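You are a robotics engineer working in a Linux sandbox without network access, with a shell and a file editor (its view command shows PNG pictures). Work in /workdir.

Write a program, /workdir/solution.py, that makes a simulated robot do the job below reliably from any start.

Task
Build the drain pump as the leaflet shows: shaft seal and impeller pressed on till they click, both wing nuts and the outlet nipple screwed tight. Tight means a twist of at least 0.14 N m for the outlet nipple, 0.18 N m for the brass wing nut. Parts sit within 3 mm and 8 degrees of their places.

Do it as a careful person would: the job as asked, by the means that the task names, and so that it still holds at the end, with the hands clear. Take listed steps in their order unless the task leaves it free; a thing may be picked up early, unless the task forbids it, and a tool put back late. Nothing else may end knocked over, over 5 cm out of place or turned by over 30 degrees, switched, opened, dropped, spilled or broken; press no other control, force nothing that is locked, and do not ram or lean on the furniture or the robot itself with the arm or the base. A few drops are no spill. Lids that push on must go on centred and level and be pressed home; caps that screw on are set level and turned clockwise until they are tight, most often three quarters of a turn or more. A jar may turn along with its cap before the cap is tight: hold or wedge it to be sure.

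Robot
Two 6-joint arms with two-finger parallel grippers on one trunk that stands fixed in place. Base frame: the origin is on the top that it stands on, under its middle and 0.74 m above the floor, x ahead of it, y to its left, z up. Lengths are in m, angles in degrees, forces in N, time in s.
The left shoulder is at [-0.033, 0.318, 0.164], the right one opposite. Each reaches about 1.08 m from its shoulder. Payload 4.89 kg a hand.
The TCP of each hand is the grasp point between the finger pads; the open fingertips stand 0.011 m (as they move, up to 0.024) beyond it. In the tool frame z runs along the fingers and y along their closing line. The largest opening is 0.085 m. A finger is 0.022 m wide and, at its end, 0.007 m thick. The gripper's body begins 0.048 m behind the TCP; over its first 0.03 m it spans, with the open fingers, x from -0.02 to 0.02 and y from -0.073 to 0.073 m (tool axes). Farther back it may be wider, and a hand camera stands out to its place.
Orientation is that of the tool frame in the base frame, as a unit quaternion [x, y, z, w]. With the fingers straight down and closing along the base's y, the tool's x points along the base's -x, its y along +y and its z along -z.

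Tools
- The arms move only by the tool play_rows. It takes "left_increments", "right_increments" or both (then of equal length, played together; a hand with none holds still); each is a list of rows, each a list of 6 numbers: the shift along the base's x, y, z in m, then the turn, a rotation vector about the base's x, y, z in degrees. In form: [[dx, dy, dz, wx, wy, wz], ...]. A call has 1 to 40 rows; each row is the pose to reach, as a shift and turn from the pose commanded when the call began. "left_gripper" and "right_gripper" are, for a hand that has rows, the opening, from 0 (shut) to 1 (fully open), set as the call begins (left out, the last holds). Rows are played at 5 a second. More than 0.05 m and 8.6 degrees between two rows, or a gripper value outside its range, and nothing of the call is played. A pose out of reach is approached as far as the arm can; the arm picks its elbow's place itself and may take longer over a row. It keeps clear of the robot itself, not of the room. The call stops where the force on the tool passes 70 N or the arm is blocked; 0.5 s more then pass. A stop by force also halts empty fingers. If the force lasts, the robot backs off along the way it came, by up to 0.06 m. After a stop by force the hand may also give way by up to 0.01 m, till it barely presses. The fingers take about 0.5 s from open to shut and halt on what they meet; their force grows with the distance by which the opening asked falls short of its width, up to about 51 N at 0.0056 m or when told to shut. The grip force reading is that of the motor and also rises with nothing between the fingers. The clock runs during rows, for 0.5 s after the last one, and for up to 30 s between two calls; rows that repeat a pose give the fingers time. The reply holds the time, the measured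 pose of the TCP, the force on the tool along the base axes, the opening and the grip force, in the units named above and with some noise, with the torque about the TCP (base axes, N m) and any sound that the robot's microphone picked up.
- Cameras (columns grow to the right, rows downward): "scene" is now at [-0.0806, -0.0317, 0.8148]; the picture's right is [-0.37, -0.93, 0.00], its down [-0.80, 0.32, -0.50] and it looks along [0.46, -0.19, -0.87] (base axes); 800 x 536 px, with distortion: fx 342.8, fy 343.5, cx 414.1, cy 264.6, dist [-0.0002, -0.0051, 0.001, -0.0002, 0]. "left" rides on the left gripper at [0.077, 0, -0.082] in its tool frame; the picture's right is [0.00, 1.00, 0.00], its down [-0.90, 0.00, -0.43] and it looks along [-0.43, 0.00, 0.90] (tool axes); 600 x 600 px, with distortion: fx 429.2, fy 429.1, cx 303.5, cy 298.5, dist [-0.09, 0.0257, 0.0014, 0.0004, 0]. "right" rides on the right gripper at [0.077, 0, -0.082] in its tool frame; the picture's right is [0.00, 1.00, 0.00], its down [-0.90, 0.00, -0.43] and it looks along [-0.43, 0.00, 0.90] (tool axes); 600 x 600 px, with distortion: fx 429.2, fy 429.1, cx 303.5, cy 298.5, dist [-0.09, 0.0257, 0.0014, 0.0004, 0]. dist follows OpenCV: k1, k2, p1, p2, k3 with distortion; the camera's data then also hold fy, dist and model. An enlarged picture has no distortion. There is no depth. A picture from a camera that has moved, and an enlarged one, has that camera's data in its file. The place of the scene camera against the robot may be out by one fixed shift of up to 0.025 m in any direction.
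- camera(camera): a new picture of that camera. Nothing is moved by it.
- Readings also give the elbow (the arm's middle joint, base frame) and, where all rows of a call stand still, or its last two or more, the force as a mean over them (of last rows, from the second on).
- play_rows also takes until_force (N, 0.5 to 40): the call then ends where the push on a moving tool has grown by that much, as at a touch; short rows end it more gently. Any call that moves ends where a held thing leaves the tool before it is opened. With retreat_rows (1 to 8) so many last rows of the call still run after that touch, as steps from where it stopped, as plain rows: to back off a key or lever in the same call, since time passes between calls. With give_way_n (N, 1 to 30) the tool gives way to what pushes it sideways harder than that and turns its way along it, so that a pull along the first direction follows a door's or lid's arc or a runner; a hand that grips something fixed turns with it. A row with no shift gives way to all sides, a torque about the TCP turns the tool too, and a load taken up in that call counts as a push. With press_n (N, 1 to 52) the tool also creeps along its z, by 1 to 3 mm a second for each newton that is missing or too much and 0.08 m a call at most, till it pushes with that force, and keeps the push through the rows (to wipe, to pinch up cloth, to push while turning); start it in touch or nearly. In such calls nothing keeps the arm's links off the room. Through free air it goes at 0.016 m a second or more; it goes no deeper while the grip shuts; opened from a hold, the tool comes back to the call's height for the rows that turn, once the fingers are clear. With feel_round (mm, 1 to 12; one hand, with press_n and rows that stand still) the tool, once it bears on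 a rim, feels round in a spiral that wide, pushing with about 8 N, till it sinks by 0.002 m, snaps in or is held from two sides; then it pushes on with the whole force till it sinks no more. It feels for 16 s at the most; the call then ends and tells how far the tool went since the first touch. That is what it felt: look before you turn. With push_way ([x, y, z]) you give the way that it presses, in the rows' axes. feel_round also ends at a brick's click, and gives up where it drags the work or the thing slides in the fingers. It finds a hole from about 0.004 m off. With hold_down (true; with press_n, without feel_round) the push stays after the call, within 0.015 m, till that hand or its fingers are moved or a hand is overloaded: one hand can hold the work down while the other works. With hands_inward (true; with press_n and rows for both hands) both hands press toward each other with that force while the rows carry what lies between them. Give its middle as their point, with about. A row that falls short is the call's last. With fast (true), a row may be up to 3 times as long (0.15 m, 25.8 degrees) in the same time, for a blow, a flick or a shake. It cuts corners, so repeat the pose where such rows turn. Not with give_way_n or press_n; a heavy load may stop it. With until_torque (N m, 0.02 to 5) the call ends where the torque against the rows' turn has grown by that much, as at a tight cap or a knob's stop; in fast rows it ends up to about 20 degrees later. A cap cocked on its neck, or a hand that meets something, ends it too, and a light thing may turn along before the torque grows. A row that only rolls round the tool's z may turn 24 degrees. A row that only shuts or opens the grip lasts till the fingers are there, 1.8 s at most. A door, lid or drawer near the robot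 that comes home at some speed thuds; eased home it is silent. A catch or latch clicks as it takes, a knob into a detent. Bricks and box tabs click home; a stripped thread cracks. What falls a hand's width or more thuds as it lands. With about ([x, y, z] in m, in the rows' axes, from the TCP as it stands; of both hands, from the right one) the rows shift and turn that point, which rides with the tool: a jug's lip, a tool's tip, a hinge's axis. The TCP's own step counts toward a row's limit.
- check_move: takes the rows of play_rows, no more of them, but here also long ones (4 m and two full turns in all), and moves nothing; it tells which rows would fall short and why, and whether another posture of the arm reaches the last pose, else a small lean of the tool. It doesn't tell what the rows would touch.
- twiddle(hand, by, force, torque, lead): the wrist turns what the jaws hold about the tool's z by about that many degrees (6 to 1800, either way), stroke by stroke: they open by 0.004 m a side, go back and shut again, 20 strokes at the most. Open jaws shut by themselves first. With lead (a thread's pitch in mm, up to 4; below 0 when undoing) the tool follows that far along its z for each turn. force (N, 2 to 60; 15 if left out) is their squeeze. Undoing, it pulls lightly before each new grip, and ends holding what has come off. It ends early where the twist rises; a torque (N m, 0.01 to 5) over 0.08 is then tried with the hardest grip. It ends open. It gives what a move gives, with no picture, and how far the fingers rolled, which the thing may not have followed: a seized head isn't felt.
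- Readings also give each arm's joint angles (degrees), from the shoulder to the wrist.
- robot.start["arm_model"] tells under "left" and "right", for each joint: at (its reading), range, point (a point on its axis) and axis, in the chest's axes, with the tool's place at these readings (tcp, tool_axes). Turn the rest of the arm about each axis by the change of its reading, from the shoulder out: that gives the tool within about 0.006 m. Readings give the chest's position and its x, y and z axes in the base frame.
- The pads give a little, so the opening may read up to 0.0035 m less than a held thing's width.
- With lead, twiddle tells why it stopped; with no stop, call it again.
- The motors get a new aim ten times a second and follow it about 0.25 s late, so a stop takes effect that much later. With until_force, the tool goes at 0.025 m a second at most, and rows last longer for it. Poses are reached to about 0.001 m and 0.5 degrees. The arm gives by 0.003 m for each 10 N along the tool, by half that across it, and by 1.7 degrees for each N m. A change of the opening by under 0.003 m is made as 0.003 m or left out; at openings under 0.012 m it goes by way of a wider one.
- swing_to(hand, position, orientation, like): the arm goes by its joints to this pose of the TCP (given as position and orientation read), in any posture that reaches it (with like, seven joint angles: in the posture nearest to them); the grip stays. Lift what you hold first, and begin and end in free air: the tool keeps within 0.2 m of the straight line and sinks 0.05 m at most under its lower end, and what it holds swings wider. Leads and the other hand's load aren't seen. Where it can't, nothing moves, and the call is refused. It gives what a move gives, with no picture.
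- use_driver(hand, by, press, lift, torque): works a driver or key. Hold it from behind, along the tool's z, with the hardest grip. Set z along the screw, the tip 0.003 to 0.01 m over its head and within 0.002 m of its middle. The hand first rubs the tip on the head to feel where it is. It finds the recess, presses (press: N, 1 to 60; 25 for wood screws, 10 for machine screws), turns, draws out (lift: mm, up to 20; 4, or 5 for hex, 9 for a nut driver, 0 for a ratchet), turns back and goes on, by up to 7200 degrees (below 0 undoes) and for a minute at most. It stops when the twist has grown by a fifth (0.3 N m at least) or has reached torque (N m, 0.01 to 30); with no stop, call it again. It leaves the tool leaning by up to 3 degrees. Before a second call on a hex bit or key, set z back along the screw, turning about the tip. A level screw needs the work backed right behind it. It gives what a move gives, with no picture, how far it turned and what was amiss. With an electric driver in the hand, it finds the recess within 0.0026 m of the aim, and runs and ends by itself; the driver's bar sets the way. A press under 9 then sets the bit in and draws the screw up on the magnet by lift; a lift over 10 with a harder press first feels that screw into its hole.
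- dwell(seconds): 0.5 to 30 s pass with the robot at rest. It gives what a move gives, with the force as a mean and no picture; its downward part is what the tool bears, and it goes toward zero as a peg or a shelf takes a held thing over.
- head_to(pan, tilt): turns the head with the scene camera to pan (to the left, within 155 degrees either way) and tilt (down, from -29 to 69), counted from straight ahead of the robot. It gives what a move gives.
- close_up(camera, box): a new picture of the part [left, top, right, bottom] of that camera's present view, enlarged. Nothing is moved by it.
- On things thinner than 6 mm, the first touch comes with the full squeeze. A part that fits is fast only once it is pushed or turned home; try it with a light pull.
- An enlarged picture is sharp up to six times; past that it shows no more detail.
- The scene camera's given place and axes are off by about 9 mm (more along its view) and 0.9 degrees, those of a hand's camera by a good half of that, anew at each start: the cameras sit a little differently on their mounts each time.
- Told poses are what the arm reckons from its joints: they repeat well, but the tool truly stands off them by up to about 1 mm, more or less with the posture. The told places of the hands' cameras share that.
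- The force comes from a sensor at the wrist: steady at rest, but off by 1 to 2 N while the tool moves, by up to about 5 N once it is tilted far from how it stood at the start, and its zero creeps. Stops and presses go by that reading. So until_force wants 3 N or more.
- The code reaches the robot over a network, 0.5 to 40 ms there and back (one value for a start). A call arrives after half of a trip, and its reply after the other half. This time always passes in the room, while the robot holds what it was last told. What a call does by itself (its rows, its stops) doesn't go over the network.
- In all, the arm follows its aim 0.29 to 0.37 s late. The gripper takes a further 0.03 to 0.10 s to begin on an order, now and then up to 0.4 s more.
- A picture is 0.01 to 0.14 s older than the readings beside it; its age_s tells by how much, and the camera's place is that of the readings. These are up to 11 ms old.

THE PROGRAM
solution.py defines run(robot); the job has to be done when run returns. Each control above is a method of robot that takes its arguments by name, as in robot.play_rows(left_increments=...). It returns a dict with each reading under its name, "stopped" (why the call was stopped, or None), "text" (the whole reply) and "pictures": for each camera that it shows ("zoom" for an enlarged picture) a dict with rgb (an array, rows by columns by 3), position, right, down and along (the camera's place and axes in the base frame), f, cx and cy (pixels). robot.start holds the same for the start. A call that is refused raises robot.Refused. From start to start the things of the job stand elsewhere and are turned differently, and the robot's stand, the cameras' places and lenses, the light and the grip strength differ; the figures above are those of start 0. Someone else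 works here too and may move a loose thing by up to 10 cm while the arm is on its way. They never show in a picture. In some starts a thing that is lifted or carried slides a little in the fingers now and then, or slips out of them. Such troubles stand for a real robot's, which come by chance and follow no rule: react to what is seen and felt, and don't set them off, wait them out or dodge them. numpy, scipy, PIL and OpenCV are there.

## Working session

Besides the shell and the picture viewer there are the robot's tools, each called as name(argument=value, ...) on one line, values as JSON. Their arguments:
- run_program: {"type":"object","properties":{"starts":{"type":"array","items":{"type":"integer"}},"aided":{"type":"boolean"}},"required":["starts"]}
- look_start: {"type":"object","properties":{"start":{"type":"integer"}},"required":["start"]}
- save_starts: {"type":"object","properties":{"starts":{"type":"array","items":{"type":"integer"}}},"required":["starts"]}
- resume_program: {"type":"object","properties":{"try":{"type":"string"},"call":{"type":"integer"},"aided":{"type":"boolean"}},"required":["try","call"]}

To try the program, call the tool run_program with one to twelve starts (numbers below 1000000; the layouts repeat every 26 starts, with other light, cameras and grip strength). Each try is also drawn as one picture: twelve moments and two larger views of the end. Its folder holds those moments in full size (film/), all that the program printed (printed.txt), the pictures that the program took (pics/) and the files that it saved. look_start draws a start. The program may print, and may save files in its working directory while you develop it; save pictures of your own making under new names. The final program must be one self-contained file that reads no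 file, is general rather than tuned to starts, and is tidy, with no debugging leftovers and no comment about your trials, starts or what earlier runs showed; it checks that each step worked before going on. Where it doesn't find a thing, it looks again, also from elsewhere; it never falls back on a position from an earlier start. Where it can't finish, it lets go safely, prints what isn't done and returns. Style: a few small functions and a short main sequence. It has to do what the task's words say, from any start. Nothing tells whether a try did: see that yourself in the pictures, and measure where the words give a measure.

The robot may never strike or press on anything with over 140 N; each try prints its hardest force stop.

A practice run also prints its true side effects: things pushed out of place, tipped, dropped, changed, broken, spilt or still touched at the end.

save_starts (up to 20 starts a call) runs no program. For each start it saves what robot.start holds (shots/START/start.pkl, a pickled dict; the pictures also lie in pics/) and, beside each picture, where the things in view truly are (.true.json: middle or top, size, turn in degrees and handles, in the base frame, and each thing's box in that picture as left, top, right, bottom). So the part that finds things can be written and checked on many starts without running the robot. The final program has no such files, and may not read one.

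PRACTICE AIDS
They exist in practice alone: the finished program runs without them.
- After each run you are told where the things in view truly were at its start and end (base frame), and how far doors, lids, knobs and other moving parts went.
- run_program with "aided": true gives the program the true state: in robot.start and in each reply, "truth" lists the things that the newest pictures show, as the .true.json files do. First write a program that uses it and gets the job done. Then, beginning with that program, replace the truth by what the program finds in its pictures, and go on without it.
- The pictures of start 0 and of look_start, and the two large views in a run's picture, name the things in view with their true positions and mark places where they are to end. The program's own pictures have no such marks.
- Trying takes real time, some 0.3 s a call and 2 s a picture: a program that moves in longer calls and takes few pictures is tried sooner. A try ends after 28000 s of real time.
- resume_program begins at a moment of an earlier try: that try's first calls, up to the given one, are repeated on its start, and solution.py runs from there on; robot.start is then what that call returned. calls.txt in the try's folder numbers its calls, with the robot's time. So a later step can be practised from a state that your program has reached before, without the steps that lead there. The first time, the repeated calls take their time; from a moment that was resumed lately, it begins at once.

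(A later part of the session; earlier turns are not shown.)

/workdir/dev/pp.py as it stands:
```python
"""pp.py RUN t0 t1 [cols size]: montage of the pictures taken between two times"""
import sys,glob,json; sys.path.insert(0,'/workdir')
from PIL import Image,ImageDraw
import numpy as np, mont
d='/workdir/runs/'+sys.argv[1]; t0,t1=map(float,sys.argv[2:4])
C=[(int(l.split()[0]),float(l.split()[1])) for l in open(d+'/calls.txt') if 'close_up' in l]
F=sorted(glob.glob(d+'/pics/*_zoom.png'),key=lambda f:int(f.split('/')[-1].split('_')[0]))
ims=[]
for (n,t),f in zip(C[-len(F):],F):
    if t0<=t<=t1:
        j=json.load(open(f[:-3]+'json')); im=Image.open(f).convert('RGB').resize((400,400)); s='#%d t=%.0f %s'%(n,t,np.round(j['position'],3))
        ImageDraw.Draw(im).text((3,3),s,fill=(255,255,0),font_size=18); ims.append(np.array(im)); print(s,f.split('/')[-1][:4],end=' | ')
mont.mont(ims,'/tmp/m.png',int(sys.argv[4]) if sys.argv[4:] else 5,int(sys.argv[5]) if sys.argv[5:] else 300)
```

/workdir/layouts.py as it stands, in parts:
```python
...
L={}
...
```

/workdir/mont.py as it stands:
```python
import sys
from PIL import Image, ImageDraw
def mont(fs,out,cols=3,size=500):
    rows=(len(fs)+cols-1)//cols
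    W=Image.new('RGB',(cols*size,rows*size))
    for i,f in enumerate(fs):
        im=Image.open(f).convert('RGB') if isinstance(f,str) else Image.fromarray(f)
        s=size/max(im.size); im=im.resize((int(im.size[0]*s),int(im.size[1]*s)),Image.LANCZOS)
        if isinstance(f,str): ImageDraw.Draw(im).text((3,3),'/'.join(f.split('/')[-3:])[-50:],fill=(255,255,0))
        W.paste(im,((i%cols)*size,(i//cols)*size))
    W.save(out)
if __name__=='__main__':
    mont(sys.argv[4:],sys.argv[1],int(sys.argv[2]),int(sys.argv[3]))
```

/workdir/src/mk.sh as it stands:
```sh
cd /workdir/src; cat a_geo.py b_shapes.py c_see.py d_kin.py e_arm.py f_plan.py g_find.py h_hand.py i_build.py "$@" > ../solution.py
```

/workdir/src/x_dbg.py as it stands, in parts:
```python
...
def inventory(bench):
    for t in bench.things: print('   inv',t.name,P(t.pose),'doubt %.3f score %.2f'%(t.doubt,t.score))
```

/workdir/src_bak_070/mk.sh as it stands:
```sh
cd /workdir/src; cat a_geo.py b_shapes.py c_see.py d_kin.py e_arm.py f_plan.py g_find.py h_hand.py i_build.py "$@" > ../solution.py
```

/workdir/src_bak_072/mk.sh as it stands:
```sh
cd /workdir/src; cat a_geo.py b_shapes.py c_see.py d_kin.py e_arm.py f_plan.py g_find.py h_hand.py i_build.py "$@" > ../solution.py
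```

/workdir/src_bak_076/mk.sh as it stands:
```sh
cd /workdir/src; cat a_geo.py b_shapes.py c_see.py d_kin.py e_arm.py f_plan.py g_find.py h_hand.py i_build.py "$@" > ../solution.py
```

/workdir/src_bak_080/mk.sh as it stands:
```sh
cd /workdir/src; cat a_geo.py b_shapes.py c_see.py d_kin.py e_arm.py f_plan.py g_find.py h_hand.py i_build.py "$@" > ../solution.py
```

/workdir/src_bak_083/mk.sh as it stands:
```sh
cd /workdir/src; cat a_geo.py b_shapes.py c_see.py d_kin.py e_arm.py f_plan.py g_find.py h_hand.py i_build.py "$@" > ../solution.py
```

View /tmp/m.png

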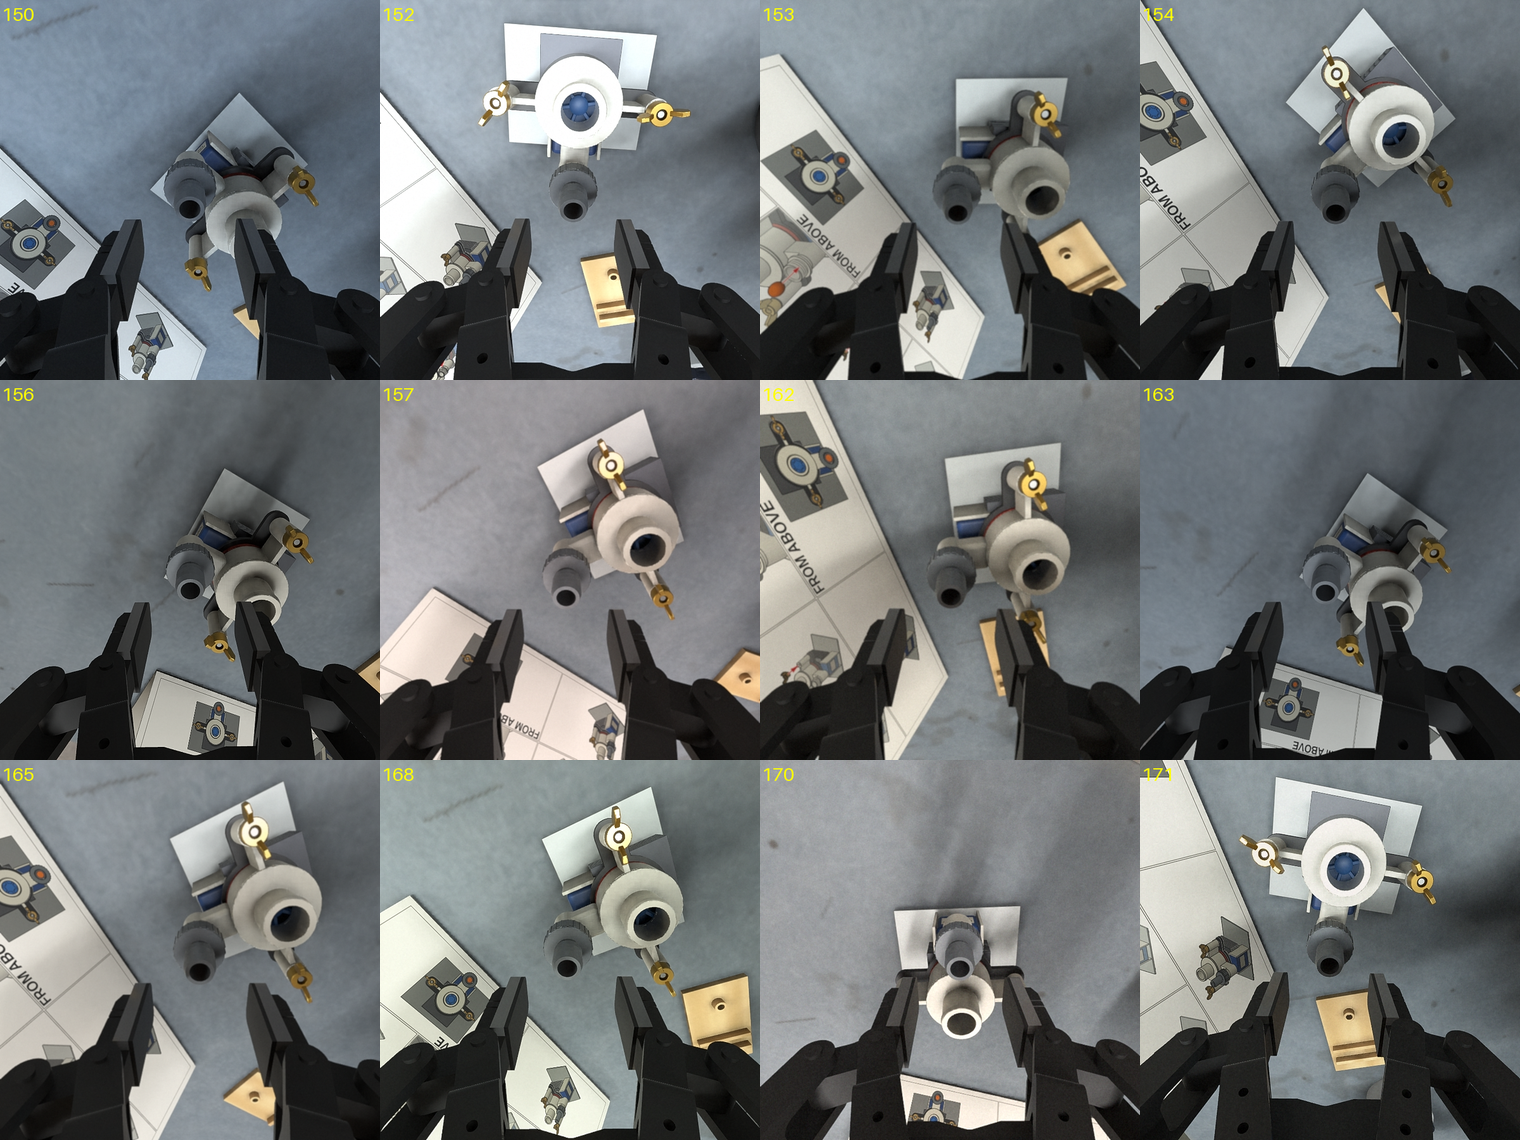

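run_program(starts=[185,212,187,190,244,193,173,174,175,177,181,184])

```text
start 185: the program ran to its end; ended at 938 s after 619 calls; force stops 0; side effects: none; picture: runs/084_start185/film.png
truly, at the start (base frame, m): drain pump motor middle [0.257, -0.524, 0.056], turned -168.0 degrees; sealing ring middle [0.16, -0.153, 0.022], turned -57.0 degrees; pump housing middle [0.647, -0.384, 0.029], turned -148.0 degrees; check ball middle [0.101, -0.111, 0.008], turned -120.0 degrees; shaft seal middle [0.293, -0.373, 0.006], turned -63.0 degrees; impeller middle [0.255, -0.271, 0.007], turned 143.0 degrees; brass wing nut middle [0.365, -0.333, 0.009], turned 168.0 degrees; brass wing nut middle [0.373, -0.474, 0.009], turned -39.0 degrees; outlet nipple middle [0.53, -0.514, 0.02], turned -137.0 degrees; leaflet middle [0.408, -0.092, 0.133], turned -42.0 degrees
truly, at the end (base frame, m): drain pump motor middle [0.319, -0.537, 0.056], turned 146.0 degrees; sealing ring middle [0.319, -0.537, 0.069], turned 57.0 degrees; pump housing middle [0.331, -0.52, 0.1], turned 146.0 degrees; impeller middle [0.319, -0.537, 0.091], turned 156.0 degrees; brass wing nut middle [0.362, -0.566, 0.112], turned -73.0 degrees; brass wing nut middle [0.276, -0.509, 0.112], turned 105.0 degrees; outlet nipple middle [0.35, -0.491, 0.123], turned -116.0 degrees
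The pump is built.

start 212: the program ran to its end; ended at 1006 s after 670 calls; force stops 0; side effects: none; picture: runs/084_start212/film.png
truly, at the start (base frame, m): drain pump motor middle [0.216, 0.003, 0.056], turned 109.0 degrees; sealing ring middle [-0.047, -0.217, 0.022], turned 86.0 degrees; pump housing middle [0.008, 0.147, 0.029], turned -113.0 degrees; check ball middle [0.139, -0.119, 0.008], turned -85.0 degrees; shaft seal middle [0.132, 0.116, 0.006], turned 4.0 degrees; impeller middle [0.078, -0.182, 0.007], turned 168.0 degrees; brass wing nut middle [0.031, 0.283, 0.009], turned -79.0 degrees; brass wing nut middle [0.194, 0.14, 0.009], turned 52.0 degrees; outlet nipple middle [0.126, 0.213, 0.02], turned 129.0 degrees
truly, at the end (base frame, m): drain pump motor middle [0.217, 0.003, 0.056], turned 109.0 degrees; sealing ring middle [0.217, 0.004, 0.068], turned -160.0 degrees; pump housing middle [0.237, 0.01, 0.1], turned 109.0 degrees; impeller middle [0.217, 0.003, 0.091], turned -121.0 degrees; brass wing nut middle [0.2, 0.053, 0.112], turned 9.0 degrees; brass wing nut middle [0.233, -0.046, 0.112], turned -155.0 degrees; outlet nipple middle [0.269, 0.021, 0.123], turned 118.0 degrees; leaflet middle [-0.181, 0.113, 0.133], turned 90.0 degrees
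Setback: there is no room for the fingers round the ring.
The pump is built.

start 187: the program ran to its end; ended at 1091 s after 684 calls; force stops 0; side effects: none; picture: runs/084_start187/film.png
truly, at the start (base frame, m): drain pump motor middle [0.297, -0.376, 0.056], turned 29.0 degrees; sealing ring middle [0.095, -0.2, 0.022], turned -53.0 degrees; pump housing middle [0.596, -0.571, 0.029], turned -98.0 degrees; check ball middle [0.263, -0.133, 0.008], turned 177.0 degrees; shaft seal middle [0.3, -0.031, 0.006], turned -131.0 degrees; brass wing nut middle [0.414, -0.417, 0.009], turned -97.0 degrees; brass wing nut middle [0.453, -0.465, 0.009], turned 49.0 degrees; outlet nipple middle [0.405, -0.303, 0.02], turned -75.0 degrees; leaflet middle [0.517, -0.182, 0.133], turned -40.0 degrees
truly, at the end (base frame, m): drain pump motor middle [0.351, -0.508, 0.056], turned 114.0 degrees; pump housing middle [0.37, -0.499, 0.1], turned 114.0 degrees; impeller middle [0.351, -0.508, 0.091], turned 74.0 degrees; brass wing nut middle [0.372, -0.556, 0.112], turned 105.0 degrees; brass wing nut middle [0.33, -0.461, 0.112], turned -84.0 degrees; outlet nipple middle [0.401, -0.485, 0.123], turned 146.0 degrees; leaflet middle [0.517, -0.182, 0.133], turned -40.0 degrees
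Setback: the impeller was not under the hand.
Setback: the impeller was not where it had been seen.
Setback: the housing slipped from the fingers.
The pump is built.

start 190: the program ran to its end; ended at 1168 s after 743 calls; force stops 0; side effects: none; picture: runs/084_start190/film.png
truly, at the start (base frame, m): drain pump motor middle [0.173, -0.295, 0.056], turned -38.0 degrees; sealing ring middle [0.16, -0.012, 0.022], turned -48.0 degrees; pump housing middle [0.564, -0.693, 0.029], turned -89.0 degrees; check ball middle [0.283, -0.208, 0.008], turned 155.0 degrees; impeller middle [0.377, -0.263, 0.007], turned -51.0 degrees; outlet nipple middle [0.471, -0.394, 0.02], turned 142.0 degrees; leaflet middle [0.466, -0.087, 0.133], turned -43.0 degrees; small parts board middle [0.18, -0.035, 0.01], turned -48.0 degrees
truly, at the end (base frame, m): drain pump motor middle [0.349, -0.39, 0.056], turned -84.0 degrees; sealing ring middle [0.35, -0.39, 0.068], turned -1.0 degrees; pump housing middle [0.329, -0.393, 0.1], turned -84.0 degrees; impeller middle [0.349, -0.39, 0.091], turned -63.0 degrees; brass wing nut middle [0.355, -0.442, 0.112], turned 23.0 degrees; brass wing nut middle [0.343, -0.338, 0.112], turned -109.0 degrees; outlet nipple middle [0.294, -0.396, 0.123], turned -36.0 degrees; leaflet middle [0.466, -0.087, 0.133], turned -43.0 degrees; folded green shorts middle [-0.277, 0.287, 0.008], turned -46.0 degrees
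Setback: the seal was not under the hand.
Setback: the seal was not where it had been seen.
The pump is built.

start 244: the program ran to its end; ended at 1126 s after 734 calls; force stops 0; side effects: none; picture: runs/084_start244/film.png
truly, at the start (base frame, m): drain pump motor middle [0.197, 0.079, 0.056], turned -93.0 degrees; sealing ring middle [-0.034, -0.263, 0.022], turned 53.0 degrees; pump housing middle [0.167, 0.303, 0.029], turned -104.0 degrees; check ball middle [0.105, -0.037, 0.008], turned -38.0 degrees; shaft seal middle [0.273, -0.132, 0.006], turned 167.0 degrees; impeller middle [0.174, -0.097, 0.007], turned 59.0 degrees; brass wing nut middle [0.096, 0.016, 0.009], turned 97.0 degrees; brass wing nut middle [0.044, 0.282, 0.009], turned 162.0 degrees; outlet nipple middle [0.067, 0.127, 0.02], turned -49.0 degrees
truly, at the end (base frame, m): drain pump motor middle [0.197, 0.078, 0.056], turned -94.0 degrees; sealing ring middle [0.197, 0.078, 0.068], turned -16.0 degrees; pump housing middle [0.176, 0.08, 0.1], turned -95.0 degrees; impeller middle [0.197, 0.078, 0.091], turned 136.0 degrees; brass wing nut middle [0.201, 0.13, 0.112], turned 153.0 degrees; brass wing nut middle [0.192, 0.026, 0.112], turned -68.0 degrees; outlet nipple middle [0.141, 0.082, 0.123], turned 51.0 degrees; leaflet middle [-0.174, 0.079, 0.133], turned 85.0 degrees
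The pump is built.

start 193: the simulator could not run this start; take another

start 173: the program ran to its end; ended at 993 s after 639 calls; force stops 0; side effects: none; picture: runs/084_start173/film.png
truly, at the start (base frame, m): drain pump motor middle [0.256, -0.409, 0.056], turned 144.0 degrees; sealing ring middle [0.067, -0.097, 0.022], turned -16.0 degrees; pump housing middle [0.577, -0.476, 0.029], turned -116.0 degrees; check ball middle [0.306, -0.163, 0.008], turned 73.0 degrees; shaft seal middle [0.197, -0.169, 0.006], turned 173.0 degrees; impeller middle [0.193, -0.26, 0.007], turned -115.0 degrees; brass wing nut middle [0.442, -0.341, 0.009], turned 119.0 degrees; brass wing nut middle [0.377, -0.616, 0.009], turned 125.0 degrees; outlet nipple middle [0.656, -0.592, 0.02], turned -80.0 degrees; leaflet middle [0.467, -0.111, 0.133], turned -42.0 degrees; small parts board middle [0.095, -0.106, 0.01], turned -16.0 degrees
truly, at the end (base frame, m): drain pump motor middle [0.353, -0.389, 0.056], turned 100.0 degrees; sealing ring middle [0.353, -0.388, 0.068], turned 11.0 degrees; pump housing middle [0.373, -0.384, 0.1], turned 101.0 degrees; check ball middle [0.407, -0.378, 0.103], turned 60.0 degrees; impeller middle [0.353, -0.389, 0.091], turned -59.0 degrees; brass wing nut middle [0.343, -0.338, 0.112], turned -47.0 degrees; brass wing nut middle [0.362, -0.44, 0.112], turned -62.0 degrees; outlet nipple middle [0.407, -0.378, 0.123], turned -45.0 degrees; leaflet middle [0.467, -0.111, 0.133], turned -42.0 degrees
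Setback: the impeller was not under the hand.
Setback: the impeller was not where it had been seen.
The pump is built.

start 174: the program ran to its end; ended at 994 s after 645 calls; force stops 0; side effects: none; picture: runs/084_start174/film.png
truly, at the start (base frame, m): drain pump motor middle [0.227, -0.313, 0.056], turned -145.0 degrees; sealing ring middle [0.157, -0.088, 0.022], turned -58.0 degrees; pump housing middle [0.678, -0.451, 0.029], turned -97.0 degrees; check ball middle [0.412, -0.313, 0.008], turned -145.0 degrees; shaft seal middle [0.43, -0.363, 0.006], turned 5.0 degrees; impeller middle [0.086, -0.183, 0.007], turned 155.0 degrees; brass wing nut middle [0.491, -0.486, 0.009], turned 138.0 degrees; brass wing nut middle [0.336, -0.448, 0.009], turned 28.0 degrees; outlet nipple middle [0.575, -0.55, 0.02], turned -118.0 degrees; leaflet middle [0.508, -0.146, 0.133], turned -35.0 degrees; small parts board middle [0.173, -0.113, 0.01], turned -58.0 degrees
truly, at the end (base frame, m): drain pump motor middle [0.289, -0.24, 0.056], turned -146.0 degrees; pump housing middle [0.277, -0.222, 0.1], turned -146.0 degrees; check ball middle [0.258, -0.194, 0.103], turned -102.0 degrees; shaft seal middle [0.289, -0.24, 0.077], turned -31.0 degrees; impeller middle [0.289, -0.24, 0.091], turned -16.0 degrees; brass wing nut middle [0.246, -0.269, 0.112], turned -139.0 degrees; brass wing nut middle [0.332, -0.21, 0.112], turned 123.0 degrees; outlet nipple middle [0.258, -0.194, 0.123], turned -69.0 degrees; small parts board middle [0.173, -0.113, 0.01], turned -58.0 degrees; leaflet middle [0.508, -0.146, 0.133], turned -35.0 degrees
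The pump is built.

start 175: the program ran to its end; ended at 1067 s after 659 calls; force stops 0; side effects: none; picture: runs/084_start175/film.png
truly, at the start (base frame, m): drain pump motor middle [0.213, -0.339, 0.056], turned -106.0 degrees; sealing ring middle [0.134, -0.058, 0.022], turned -9.0 degrees; pump housing middle [0.664, -0.524, 0.029], turned 134.0 degrees; check ball middle [0.26, -0.444, 0.008], turned -28.0 degrees; shaft seal middle [0.21, -0.183, 0.006], turned 35.0 degrees; impeller middle [0.085, -0.233, 0.007], turned -134.0 degrees; brass wing nut middle [0.481, -0.411, 0.009], turned -123.0 degrees; brass wing nut middle [0.319, -0.397, 0.009], turned 27.0 degrees; outlet nipple middle [0.604, -0.609, 0.02], turned 172.0 degrees; leaflet middle [0.52, -0.159, 0.133], turned -41.0 degrees; small parts board middle [0.164, -0.063, 0.01], turned -9.0 degrees
truly, at the end (base frame, m): drain pump motor middle [0.321, -0.272, 0.056], turned -58.0 degrees; sealing ring middle [0.322, -0.271, 0.068], turned 32.0 degrees; pump housing middle [0.303, -0.282, 0.1], turned -58.0 degrees; impeller middle [0.321, -0.272, 0.091], turned 52.0 degrees; brass wing nut middle [0.294, -0.228, 0.112], turned 173.0 degrees; brass wing nut middle [0.348, -0.316, 0.112], turned -47.0 degrees; outlet nipple middle [0.274, -0.301, 0.123], turned -50.0 degrees; leaflet middle [0.52, -0.159, 0.133], turned -41.0 degrees; small parts board middle [0.164, -0.063, 0.01], turned -9.0 degrees
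The pump is built.

start 177: the program ran to its end; ended at 1022 s after 635 calls; force stops 0; side effects: none; picture: runs/084_start177/film.png
truly, at the start (base frame, m): drain pump motor middle [0.246, -0.392, 0.056], turned -81.0 degrees; sealing ring middle [0.147, -0.089, 0.022], turned -53.0 degrees; pump housing middle [0.711, -0.428, 0.029], turned -61.0 degrees; check ball middle [0.242, -0.058, 0.008], turned -29.0 degrees; shaft seal middle [0.239, -0.225, 0.006], turned -57.0 degrees; impeller middle [-0.037, -0.287, 0.007], turned -57.0 degrees; brass wing nut middle [0.536, -0.451, 0.009], turned -119.0 degrees; brass wing nut middle [0.395, -0.434, 0.009], turned -20.0 degrees; outlet nipple middle [0.287, -0.587, 0.02], turned -122.0 degrees; leaflet middle [0.516, -0.146, 0.133], turned -41.0 degrees; small parts board middle [0.165, -0.113, 0.01], turned -53.0 degrees
truly, at the end (base frame, m): drain pump motor middle [0.351, -0.299, 0.056], turned -127.0 degrees; sealing ring middle [0.352, -0.299, 0.068], turned -35.0 degrees; pump housing middle [0.334, -0.286, 0.1], turned -127.0 degrees; check ball middle [0.307, -0.266, 0.103], turned -31.0 degrees; shaft seal middle [0.351, -0.299, 0.077], turned -96.0 degrees; impeller middle [0.351, -0.299, 0.091], turned 3.0 degrees; brass wing nut middle [0.32, -0.341, 0.112], turned 125.0 degrees; brass wing nut middle [0.382, -0.257, 0.112], turned 168.0 degrees; outlet nipple middle [0.307, -0.266, 0.123], turned -139.0 degrees; leaflet middle [0.516, -0.146, 0.133], turned -41.0 degrees; small parts board middle [0.165, -0.113, 0.01], turned -53.0 degrees
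The pump is built.

start 181: the program ran to its end; ended at 1091 s after 678 calls; force stops 0; side effects: none; picture: runs/084_start181/film.png
truly, at the start (base frame, m): drain pump motor middle [0.218, -0.371, 0.056], turned -124.0 degrees; sealing ring middle [0.238, -0.126, 0.022], turned -47.0 degrees; pump housing middle [0.689, -0.463, 0.029], turned 92.0 degrees; check ball middle [0.11, 0.014, 0.008], turned -169.0 degrees; shaft seal middle [0.3, -0.51, 0.006], turned -123.0 degrees; impeller middle [0.009, -0.31, 0.007], turned 113.0 degrees; brass wing nut middle [0.45, -0.584, 0.009], turned -6.0 degrees; brass wing nut middle [0.579, -0.561, 0.009], turned -8.0 degrees; outlet nipple middle [0.388, -0.522, 0.02], turned 83.0 degrees; leaflet middle [0.478, -0.103, 0.133], turned -43.0 degrees
truly, at the end (base frame, m): drain pump motor middle [0.348, -0.362, 0.056], turned -124.0 degrees; sealing ring middle [0.348, -0.363, 0.068], turned -40.0 degrees; pump housing middle [0.331, -0.351, 0.1], turned -123.0 degrees; check ball middle [0.302, -0.332, 0.103], turned 5.0 degrees; impeller middle [0.348, -0.362, 0.091], turned 6.0 degrees; brass wing nut middle [0.377, -0.319, 0.112], turned 143.0 degrees; brass wing nut middle [0.319, -0.406, 0.112], turned -65.0 degrees; outlet nipple middle [0.302, -0.332, 0.123], turned -112.0 degrees; small parts board middle [0.258, -0.148, 0.01], turned -47.0 degrees; leaflet middle [0.478, -0.103, 0.133], turned -43.0 degrees
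The pump is built.

start 184: the program ran to its end; ended at 1107 s after 684 calls; force stops 0; side effects: none; picture: runs/084_start184/film.png
truly, at the start (base frame, m): drain pump motor middle [0.311, -0.342, 0.056], turned -43.0 degrees; sealing ring middle [0.185, -0.013, 0.022], turned -44.0 degrees; pump housing middle [0.516, -0.481, 0.029], turned -7.0 degrees; check ball middle [0.069, -0.277, 0.008], turned 179.0 degrees; shaft seal middle [0.016, -0.224, 0.006], turned -21.0 degrees; impeller middle [0.185, -0.253, 0.007], turned 117.0 degrees; brass wing nut middle [0.569, -0.633, 0.009], turned 1.0 degrees; brass wing nut middle [0.324, -0.48, 0.009], turned 155.0 degrees; outlet nipple middle [0.143, -0.333, 0.02], turned -69.0 degrees; leaflet middle [0.504, -0.166, 0.133], turned -47.0 degrees; small parts board middle [0.207, -0.034, 0.01], turned -44.0 degrees
truly, at the end (base frame, m): drain pump motor middle [0.308, -0.345, 0.056], turned -43.0 degrees; sealing ring middle [0.309, -0.345, 0.068], turned 46.0 degrees; pump housing middle [0.294, -0.361, 0.1], turned -43.0 degrees; check ball middle [0.27, -0.387, 0.103], turned -75.0 degrees; impeller middle [0.308, -0.345, 0.091], turned 7.0 degrees; brass wing nut middle [0.27, -0.31, 0.112], turned 151.0 degrees; brass wing nut middle [0.346, -0.381, 0.112], turned 117.0 degrees; outlet nipple middle [0.27, -0.386, 0.123], turned -100.0 degrees; leaflet middle [0.504, -0.166, 0.133], turned -47.0 degrees
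Setback: the nut was not under the hand.
Setback: the nut was not where it had been seen.
Setback: the right hand did not get where it should.
The pump is built.
```

run_program(starts=[219,195,172])

```text
start 219: the program ran to its end; ended at 535 s after 343 calls; force stops 0; side effects: none; picture: runs/085_start219/film.png
truly, at the start (base frame, m): drain pump motor middle [0.141, -0.276, 0.056], turned -106.0 degrees; sealing ring middle [-0.035, 0.182, 0.022], turned -18.0 degrees; pump housing middle [0.373, -0.29, 0.029], turned 137.0 degrees; impeller middle [-0.085, -0.223, 0.007], turned 60.0 degrees; brass wing nut middle [0.258, -0.138, 0.009], turned -39.0 degrees; brass wing nut middle [0.258, -0.377, 0.009], turned -112.0 degrees; outlet nipple middle [0.068, -0.151, 0.02], turned -65.0 degrees; leaflet middle [0.323, 0.046, 0.133], turned -51.0 degrees
truly, at the end (base frame, m): drain pump motor middle [0.169, -0.122, 0.056], turned -106.0 degrees; sealing ring middle [0.168, -0.121, 0.069], turned -128.0 degrees; pump housing middle [0.149, -0.116, 0.1], turned -106.0 degrees; impeller middle [0.169, -0.122, 0.091], turned 124.0 degrees; brass wing nut middle [0.258, -0.138, 0.009], turned -39.0 degrees; brass wing nut middle [0.258, -0.377, 0.009], turned -112.0 degrees; outlet nipple middle [0.068, -0.151, 0.02], turned -65.0 degrees; leaflet middle [0.323, 0.046, 0.133], turned -51.0 degrees; small parts board middle [-0.006, 0.173, 0.01], turned -18.0 degrees
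Setback: the impeller was not under the hand.
Setback: the impeller was not where it had been seen.
Setback: there is no room for the fingers round the nut.
Setback: there is no room for the fingers round the nut.
Setback: there is no room for the fingers round the nut.
Setback: there is no room for the fingers round the nut.
Setback: there is no room for the fingers round the nut.
Setback: there is no room for the fingers round the nut.
Setback: there is no room for the fingers round the nut.
Setback: there is no room for the fingers round the nut.
Setback: there is no room for the fingers round the nut.
Setback: there is no room for the fingers round the nut.
Setback: there is no room for the fingers round the nut.
Setback: there is no room for the fingers round the nut.
Gave up: there is no room for the fingers round the nut. Not done: start the first wing nut; run the first wing nut down; start the second wing nut; run the second wing nut down; tighten the wing nuts; put the ball in; start the nipple; run the nipple down; tighten the nipple.

start 195: the program ran to its end; ended at 994 s after 658 calls; force stops 0; side effects: none; picture: runs/085_start195/film.png
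truly, at the start (base frame, m): drain pump motor middle [0.225, -0.172, 0.056], turned -34.0 degrees; sealing ring middle [0.06, 0.137, 0.022], turned -69.0 degrees; pump housing middle [0.587, -0.354, 0.029], turned -31.0 degrees; check ball middle [0.136, -0.292, 0.008], turned 30.0 degrees; shaft seal middle [0.089, -0.142, 0.006], turned -89.0 degrees; impeller middle [0.162, -0.043, 0.007], turned 38.0 degrees; brass wing nut middle [0.106, -0.249, 0.009], turned -111.0 degrees; brass wing nut middle [0.433, -0.399, 0.009], turned -98.0 degrees; leaflet middle [0.408, -0.031, 0.133], turned -48.0 degrees
truly, at the end (base frame, m): drain pump motor middle [0.227, -0.17, 0.056], turned -35.0 degrees; sealing ring middle [0.228, -0.17, 0.068], turned -135.0 degrees; pump housing middle [0.215, -0.187, 0.1], turned -35.0 degrees; check ball middle [0.196, -0.216, 0.103], turned -177.0 degrees; impeller middle [0.227, -0.17, 0.091], turned 15.0 degrees; brass wing nut middle [0.27, -0.2, 0.112], turned 154.0 degrees; brass wing nut middle [0.184, -0.14, 0.112], turned -177.0 degrees; outlet nipple middle [0.196, -0.216, 0.123], turned -96.0 degrees; leaflet middle [0.408, -0.031, 0.133], turned -48.0 degrees; small parts board middle [0.071, 0.109, 0.01], turned -69.0 degrees
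The pump is built.

start 172: the program ran to its end; ended at 944 s after 610 calls; force stops 0; side effects: none; picture: runs/085_start172/film.png
truly, at the start (base frame, m): drain pump motor middle [0.379, -0.539, 0.056], turned 49.0 degrees; sealing ring middle [0.133, -0.097, 0.022], turned -20.0 degrees; pump housing middle [0.579, -0.574, 0.029], turned 159.0 degrees; check ball middle [0.268, -0.226, 0.008], turned 101.0 degrees; shaft seal middle [0.282, -0.384, 0.006], turned 59.0 degrees; impeller middle [0.056, -0.296, 0.007], turned -48.0 degrees; brass wing nut middle [0.275, -0.283, 0.009], turned -99.0 degrees; brass wing nut middle [0.379, -0.328, 0.009], turned -25.0 degrees; outlet nipple middle [0.668, -0.425, 0.02], turned 2.0 degrees; leaflet middle [0.517, -0.148, 0.133], turned -40.0 degrees; small parts board middle [0.162, -0.107, 0.01], turned -20.0 degrees
truly, at the end (base frame, m): drain pump motor middle [0.38, -0.541, 0.056], turned 48.0 degrees; sealing ring middle [0.38, -0.541, 0.068], turned -43.0 degrees; pump housing middle [0.396, -0.556, 0.1], turned 48.0 degrees; check ball middle [0.421, -0.579, 0.103], turned 133.0 degrees; impeller middle [0.38, -0.541, 0.091], turned -2.0 degrees; brass wing nut middle [0.415, -0.502, 0.112], turned 107.0 degrees; brass wing nut middle [0.345, -0.58, 0.112], turned 98.0 degrees; outlet nipple middle [0.422, -0.579, 0.123], turned -14.0 degrees
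Setback: the seal was not under the hand.
Setback: the seal was not where it had been seen.
Setback: there is no room for the fingers round the impeller.
The pump is built.
```

```bash
cd /workdir; cat > /tmp/c.py <<'E'
import sys,glob,json; sys.path.insert(0,'/workdir')
import mont,numpy as np
from PIL import Image,ImageDraw
ims=[]
for d in sorted(glob.glob('/workdir/runs/08[345]_*')):
    F=sorted(glob.glob(d+'/pics/*_zoom.png'),key=lambda f:int(f.split('/')[-1].split('_')[0]))
    for f in F[::-1][:45]:
        im=Image.open(f).convert('RGB'); a=np.array(im).astype(float)+4; h=a.shape[0]//2; c=a[h-25:h+25,h-25:h+25].mean((0,1))
        if np.log(c[0]/c[1])>.3 and np.log(c[1]/c[2])>.55:
            ImageDraw.Draw(im).text((3,3),d[-3:],fill=(255,255,0),font_size=60); ims.append(np.array(im)); break
    else: print('none',d)
mont.mont(ims,'/tmp/m.png',7,200)
E
python /tmp/c.py
```

```text
none /workdir/runs/084_start181
none /workdir/runs/084_start190
none /workdir/runs/085_start219
```

View /tmp/m.png

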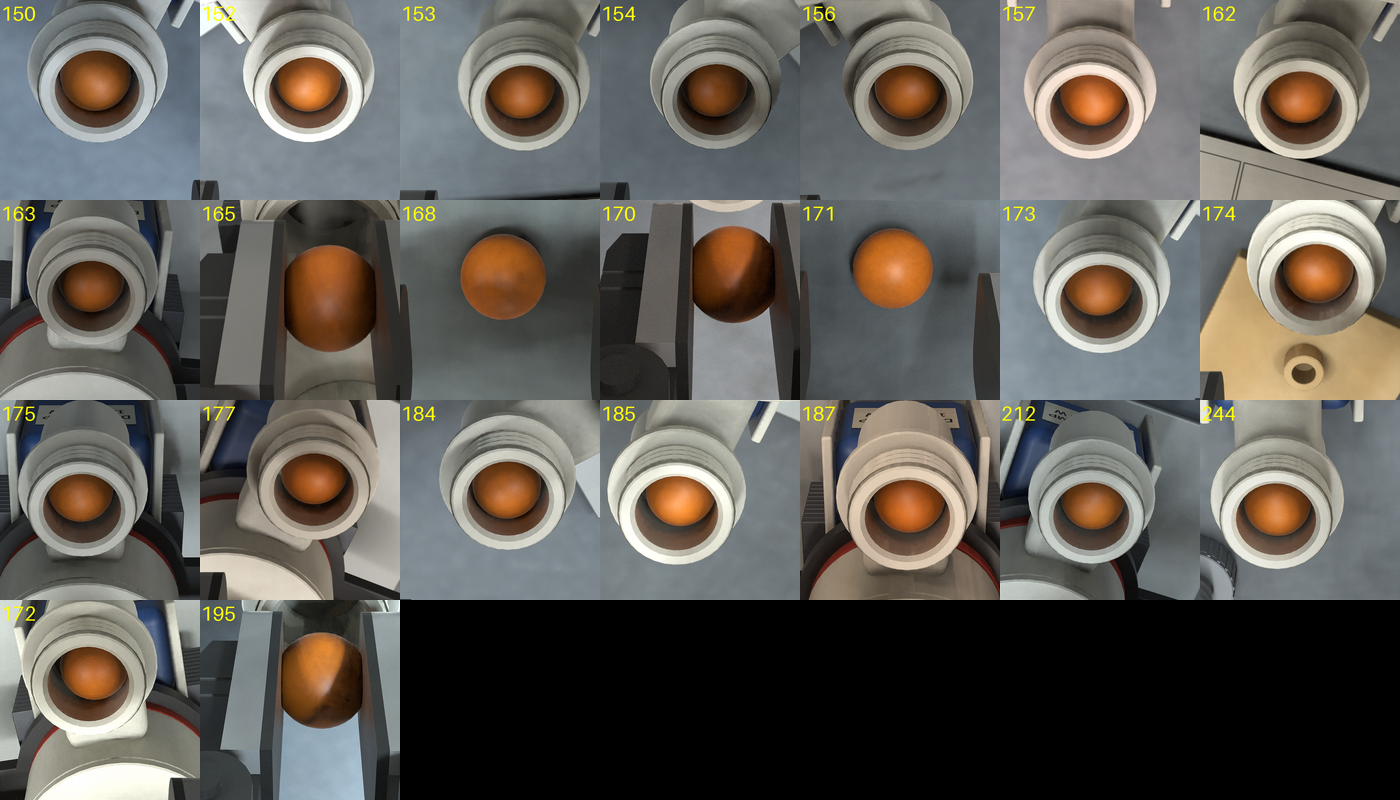

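```bash
cd /workdir && python dev/pp.py 085_start219 455 500 5 300; python - <<'E'
import sys; sys.path.insert(0,'/workdir')
from layouts import L
print()
for t in L[11]: print(t['name'],t['centre'],t['yaw'])
E
tail -50 runs/085_start219/calls.txt | tr '\n' ';'
```

```text
#281 t=468 [ 0.305 -0.2    0.197] 319_ | #282 t=468 [ 0.305 -0.2    0.197] 320_ | #286 t=473 [ 0.318 -0.186  0.198] 324_ | #287 t=473 [ 0.318 -0.186  0.198] 325_ | #291 t=478 [ 0.318 -0.186  0.197] 329_ | #292 t=478 [ 0.318 -0.186  0.197] 330_ | #296 t=484 [ 0.319 -0.188  0.197] 334_ | #297 t=484 [ 0.318 -0.188  0.197] 335_ | #301 t=489 [ 0.318 -0.188  0.198] 340_ | #302 t=489 [ 0.318 -0.188  0.198] 341_ | #306 t=494 [ 0.318 -0.187  0.198] 345_ | #307 t=494 [ 0.318 -0.187  0.198] 346_ | #311 t=500 [ 0.319 -0.187  0.197] 350_ | #312 t=500 [ 0.319 -0.187  0.197] 351_ | 
drain pump motor [0.141, -0.276, 0.056] -106.0
sealing ring [-0.035, 0.182, 0.022] -18.0
pump housing [0.373, -0.29, 0.029] 137.0
impeller [-0.085, -0.223, 0.007] 60.0
brass wing nut [0.258, -0.138, 0.009] -39.0
brass wing nut [0.258, -0.377, 0.009] -112.0
outlet nipple [0.068, -0.151, 0.02] -65.0
leaflet [0.323, 0.046, 0.133] -51.0
check ball [-0.111, -0.006, 0.008] 155.0
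shaft seal [0.075, 0.028, 0.006] -95.0
294 482.0 s play_rows;295 483.8 s play_rows;296 483.8 s close_up;297 483.8 s close_up;298 486.5 s play_rows;299 487.5 s play_rows;300 489.2 s play_rows;301 489.3 s close_up;302 489.3 s close_up;303 491.7 s play_rows;304 492.8 s play_rows;305 494.5 s play_rows;306 494.5 s close_up;307 494.5 s close_up;308 497.0 s play_rows;309 498.0 s play_rows;310 499.8 s play_rows;311 499.8 s close_up;312 499.8 s close_up;313 502.6 s play_rows;314 503.6 s play_rows;315 505.3 s play_rows;316 505.3 s close_up;317 505.3 s close_up;318 507.8 s play_rows;319 508.8 s play_rows;320 510.5 s play_rows;321 510.5 s close_up;322 510.5 s close_up;323 513.2 s play_rows;324 514.2 s play_rows;325 516.0 s play_rows;326 516.0 s close_up;327 516.0 s close_up;328 518.7 s play_rows;329 519.8 s play_rows;330 521.5 s play_rows;331 521.5 s close_up;332 521.6 s close_up;333 524.3 s play_rows;334 525.3 s play_rows;335 527.0 s play_rows;336 527.0 s close_up;337 527.0 s close_up;338 529.5 s play_rows;339 530.5 s play_rows;340 531.5 s play_rows;341 532.6 s play_rows;342 534.4 s play_rows;343 535.4 s play_rows;
```

View /tmp/m.png

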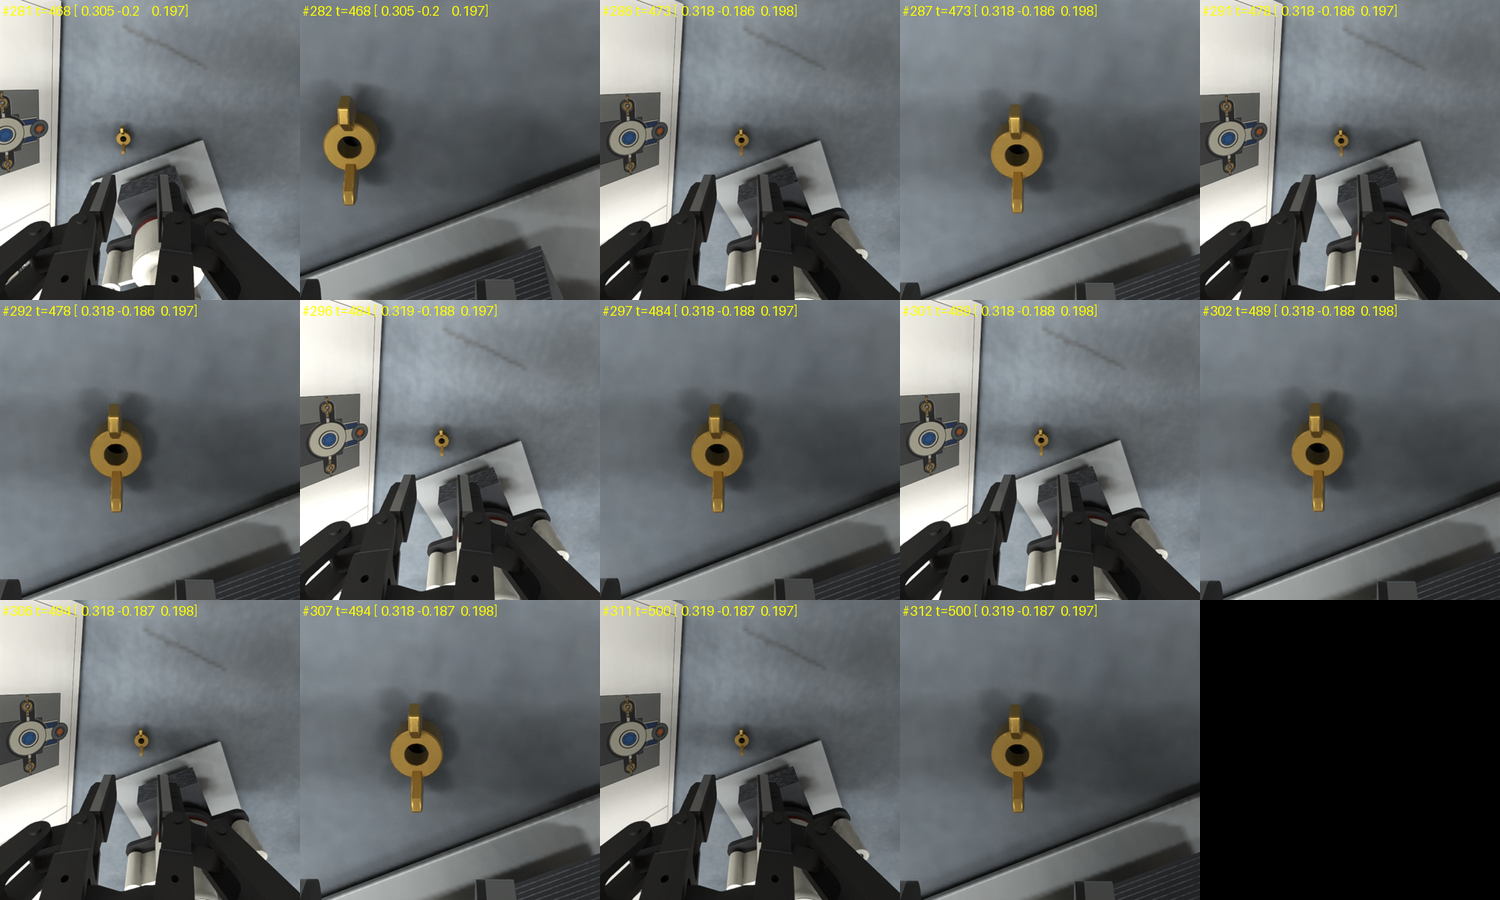

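```bash
cd /workdir && cat > src/z.py <<'E'

_take=take
def take(bench,*a):
    try: return _take(bench,*a)
    except Trouble: inventory(bench); raise
E
sed -i 's/^LAST=.*/LAST=9/' src/y.py; sh src/mk.sh x_dbg.py y.py z.py; head -3 runs/085_start219/calls.txt
```

```text
1 2.1 s play_rows
2 3.3 s play_rows
3 4.3 s head_to
```

run_program(starts=[219])

```text
start 219: the program ran to its end; ended at 479 s after 313 calls; force stops 0; side effects: none; picture: runs/086_start219/film.png
truly, at the start (base frame, m): drain pump motor middle [0.141, -0.276, 0.056], turned -106.0 degrees; sealing ring middle [-0.035, 0.182, 0.022], turned -18.0 degrees; pump housing middle [0.373, -0.29, 0.029], turned 137.0 degrees; impeller middle [-0.085, -0.223, 0.007], turned 60.0 degrees; brass wing nut middle [0.258, -0.138, 0.009], turned -39.0 degrees; brass wing nut middle [0.258, -0.377, 0.009], turned -112.0 degrees; outlet nipple middle [0.068, -0.151, 0.02], turned -65.0 degrees; leaflet middle [0.323, 0.046, 0.133], turned -51.0 degrees
truly, at the end (base frame, m): drain pump motor middle [0.169, -0.122, 0.056], turned -106.0 degrees; sealing ring middle [0.17, -0.122, 0.069], turned -126.0 degrees; pump housing middle [0.149, -0.115, 0.1], turned -106.0 degrees; impeller middle [0.169, -0.122, 0.091], turned 125.0 degrees; brass wing nut middle [0.258, -0.138, 0.009], turned -39.0 degrees; brass wing nut middle [0.258, -0.377, 0.009], turned -112.0 degrees; outlet nipple middle [0.068, -0.151, 0.02], turned -65.0 degrees; leaflet middle [0.323, 0.046, 0.133], turned -51.0 degrees; small parts board middle [-0.007, 0.173, 0.01], turned -18.0 degrees
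Gave up: there is no room for the fingers round the nut. Not done: start the first wing nut; run the first wing nut down; start the second wing nut; run the second wing nut down; tighten the wing nuts END t=479 pics=105 cpu=69 ['9:there is no room for the fingers round the nut', '9:there is no room for the fingers round the nut', '9:there is no room for the fingers round the nut', '9:there is no room for the fingers round the nut', '9:there is no room for the fingers round the nut', '9:there is no room for the fingers round the nut', '9:there is no room for the fingers round the nut', '9:there is no room for the fingers round the nut', '9:there is no room for the fingers round the nut', '9:there is no room for the fingers round the nut', '9:there is no room for the fingers round the nut', '9:there is no room for the fingers round the nut']
```

```bash
cd /workdir && sh src/mk.sh; grep -n "STEP\|nut\|TROUBLE\|align" runs/086_start219/log.txt | cut -c1-170 | head -60; grep "inv " runs/086_start219/log.txt | tail -8
```

```text
1:STEP 0 raise the hands call 0 t=0 cpu=0
5:STEP 1 find the parts call 3 t=4 cpu=0
12:   inv nut (244.7 -151.7 0.0 | 141.6 lean 0.0) doubt 0.012 score 0.73
17:   inv nut (270.4 -127.3 0.0 | 142.3 lean 0.0) doubt 0.012 score 0.64
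21:STEP 2 stand the motor ready call 26 t=56 cpu=19
22:   align motor 4 views (141.3 -276.0 0.0 | -105.8 lean 0.0) share 0.89 o001_cal mount [  9.75   0.05 -10.4    0.29   0.47  -0.29]
23:   align motor 4 views (141.3 -276.1 0.0 | -106.1 lean 0.0) share 0.89 o002_cal mount [  2.13  -1.2  -19.93   0.17   0.1    0.39]
36:STEP 3 put the seal on call 67 t=150 cpu=40
61:STEP 4 press the seal home call 113 t=214 cpu=45
69:STEP 5 put the impeller on call 122 t=226 cpu=46
98:STEP 6 press the impeller home call 166 t=277 cpu=49
105:STEP 7 lay the ring round the boss call 174 t=286 cpu=49
130:STEP 8 put the housing on call 223 t=373 cpu=62
144:STEP 9 start the first wing nut call 248 t=406 cpu=65
145:   track nut True (258.8 -137.9 0.0 | 141.7 lean 0.0) share 0.76 o049_nut
148:   inv nut (258.8 -137.9 0.0 | 141.7 lean 0.0) doubt 0.002 score 0.73
150:   inv nut (270.4 -127.3 0.0 | 142.3 lean 0.0) doubt 0.012 score 0.64
153:TROUBLE there is no room for the fingers round the nut ['start_thread', 'fetch', 'take', 'take']
154:Setback: there is no room for the fingers round the nut.
157:   track nut True (258.7 -138.0 0.0 | 141.3 lean 0.0) share 0.81 o050_nut
160:   inv nut (258.7 -138.0 0.0 | 141.3 lean 0.0) doubt 0.002 score 0.73
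162:   inv nut (270.4 -127.3 0.0 | 142.3 lean 0.0) doubt 0.012 score 0.64
165:TROUBLE there is no room for the fingers round the nut ['start_thread', 'fetch', 'take', 'take']
166:Setback: there is no room for the fingers round the nut.
169:   track nut True (258.6 -138.0 0.0 | 141.2 lean 0.0) share 0.80 o051_nut
172:   inv nut (258.6 -138.0 0.0 | 141.2 lean 0.0) doubt 0.002 score 0.73
174:   inv nut (270.4 -127.3 0.0 | 142.3 lean 0.0) doubt 0.012 score 0.64
177:TROUBLE there is no room for the fingers round the nut ['start_thread', 'fetch', 'take', 'take']
178:Setback: there is no room for the fingers round the nut.
181:   track nut True (258.7 -137.9 0.0 | 141.3 lean 0.0) share 0.79 o052_nut
184:   inv nut (258.7 -137.9 0.0 | 141.3 lean 0.0) doubt 0.002 score 0.73
186:   inv nut (270.4 -127.3 0.0 | 142.3 lean 0.0) doubt 0.012 score 0.64
189:TROUBLE there is no room for the fingers round the nut ['start_thread', 'fetch', 'take', 'take']
190:Setback: there is no room for the fingers round the nut.
193:   track nut True (258.8 -137.9 0.0 | 141.1 lean 0.0) share 0.80 o053_nut
196:   inv nut (258.8 -137.9 0.0 | 141.1 lean 0.0) doubt 0.002 score 0.73
198:   inv nut (270.4 -127.3 0.0 | 142.3 lean 0.0) doubt 0.012 score 0.64
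201:TROUBLE there is no room for the fingers round the nut ['start_thread', 'fetch', 'take', 'take']
202:Setback: there is no room for the fingers round the nut.
205:   track nut True (258.7 -138.0 0.0 | 141.3 lean 0.0) share 0.80 o054_nut
208:   inv nut (258.7 -138.0 0.0 | 141.3 lean 0.0) doubt 0.002 score 0.73
210:   inv nut (270.4 -127.3 0.0 | 142.3 lean 0.0) doubt 0.012 score 0.64
213:TROUBLE there is no room for the fingers round the nut ['start_thread', 'fetch', 'take', 'take']
214:Setback: there is no room for the fingers round the nut.
217:   track nut True (258.5 -138.2 0.0 | 141.5 lean 0.0) share 0.85 o055_nut
220:   inv nut (258.5 -138.2 0.0 | 141.5 lean 0.0) doubt 0.002 score 0.73
222:   inv nut (270.4 -127.3 0.0 | 142.3 lean 0.0) doubt 0.012 score 0.64
225:TROUBLE there is no room for the fingers round the nut ['start_thread', 'fetch', 'take', 'take']
226:Setback: there is no room for the fingers round the nut.
229:   track nut True (258.8 -137.8 0.0 | 141.3 lean 0.0) share 0.81 o056_nut
232:   inv nut (258.8 -137.8 0.0 | 141.3 lean 0.0) doubt 0.002 score 0.73
234:   inv nut (270.4 -127.3 0.0 | 142.3 lean 0.0) doubt 0.012 score 0.64
237:TROUBLE there is no room for the fingers round the nut ['start_thread', 'fetch', 'take', 'take']
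238:Setback: there is no room for the fingers round the nut.
241:   track nut True (258.7 -138.0 0.0 | 141.3 lean 0.0) share 0.77 o057_nut
244:   inv nut (258.7 -138.0 0.0 | 141.3 lean 0.0) doubt 0.002 score 0.73
246:   inv nut (270.4 -127.3 0.0 | 142.3 lean 0.0) doubt 0.012 score 0.64
249:TROUBLE there is no room for the fingers round the nut ['start_thread', 'fetch', 'take', 'take']
250:Setback: there is no room for the fingers round the nut.
253:   track nut True (258.6 -137.9 0.0 | 141.5 lean 0.0) share 0.80 o058_nut
   inv motor (169.4 -121.5 0.0 | -105.9 lean 0.0) doubt 0.002 score 0.62
   inv leaflet (331.1 53.8 0.0 | -52.2 lean 0.0) doubt 0.012 score 0.59
   inv nipple (68.5 -149.6 0.0 | -5.0 lean 0.0) doubt 0.002 score 0.70
   inv nut (258.6 -138.0 0.0 | 141.2 lean 0.0) doubt 0.002 score 0.73
   inv board (31.5 161.3 0.0 | -17.9 lean 0.0) doubt 0.002 score 0.82
   inv nut (270.4 -127.3 0.0 | 142.3 lean 0.0) doubt 0.012 score 0.64
   inv ball (-109.3 -6.7 0.0 | 5.0 lean 0.0) doubt 0.002 score 0.87
   inv motor (169.4 -121.5 0.0 | -105.9 lean 0.0) doubt 0.002 score 0.62
```

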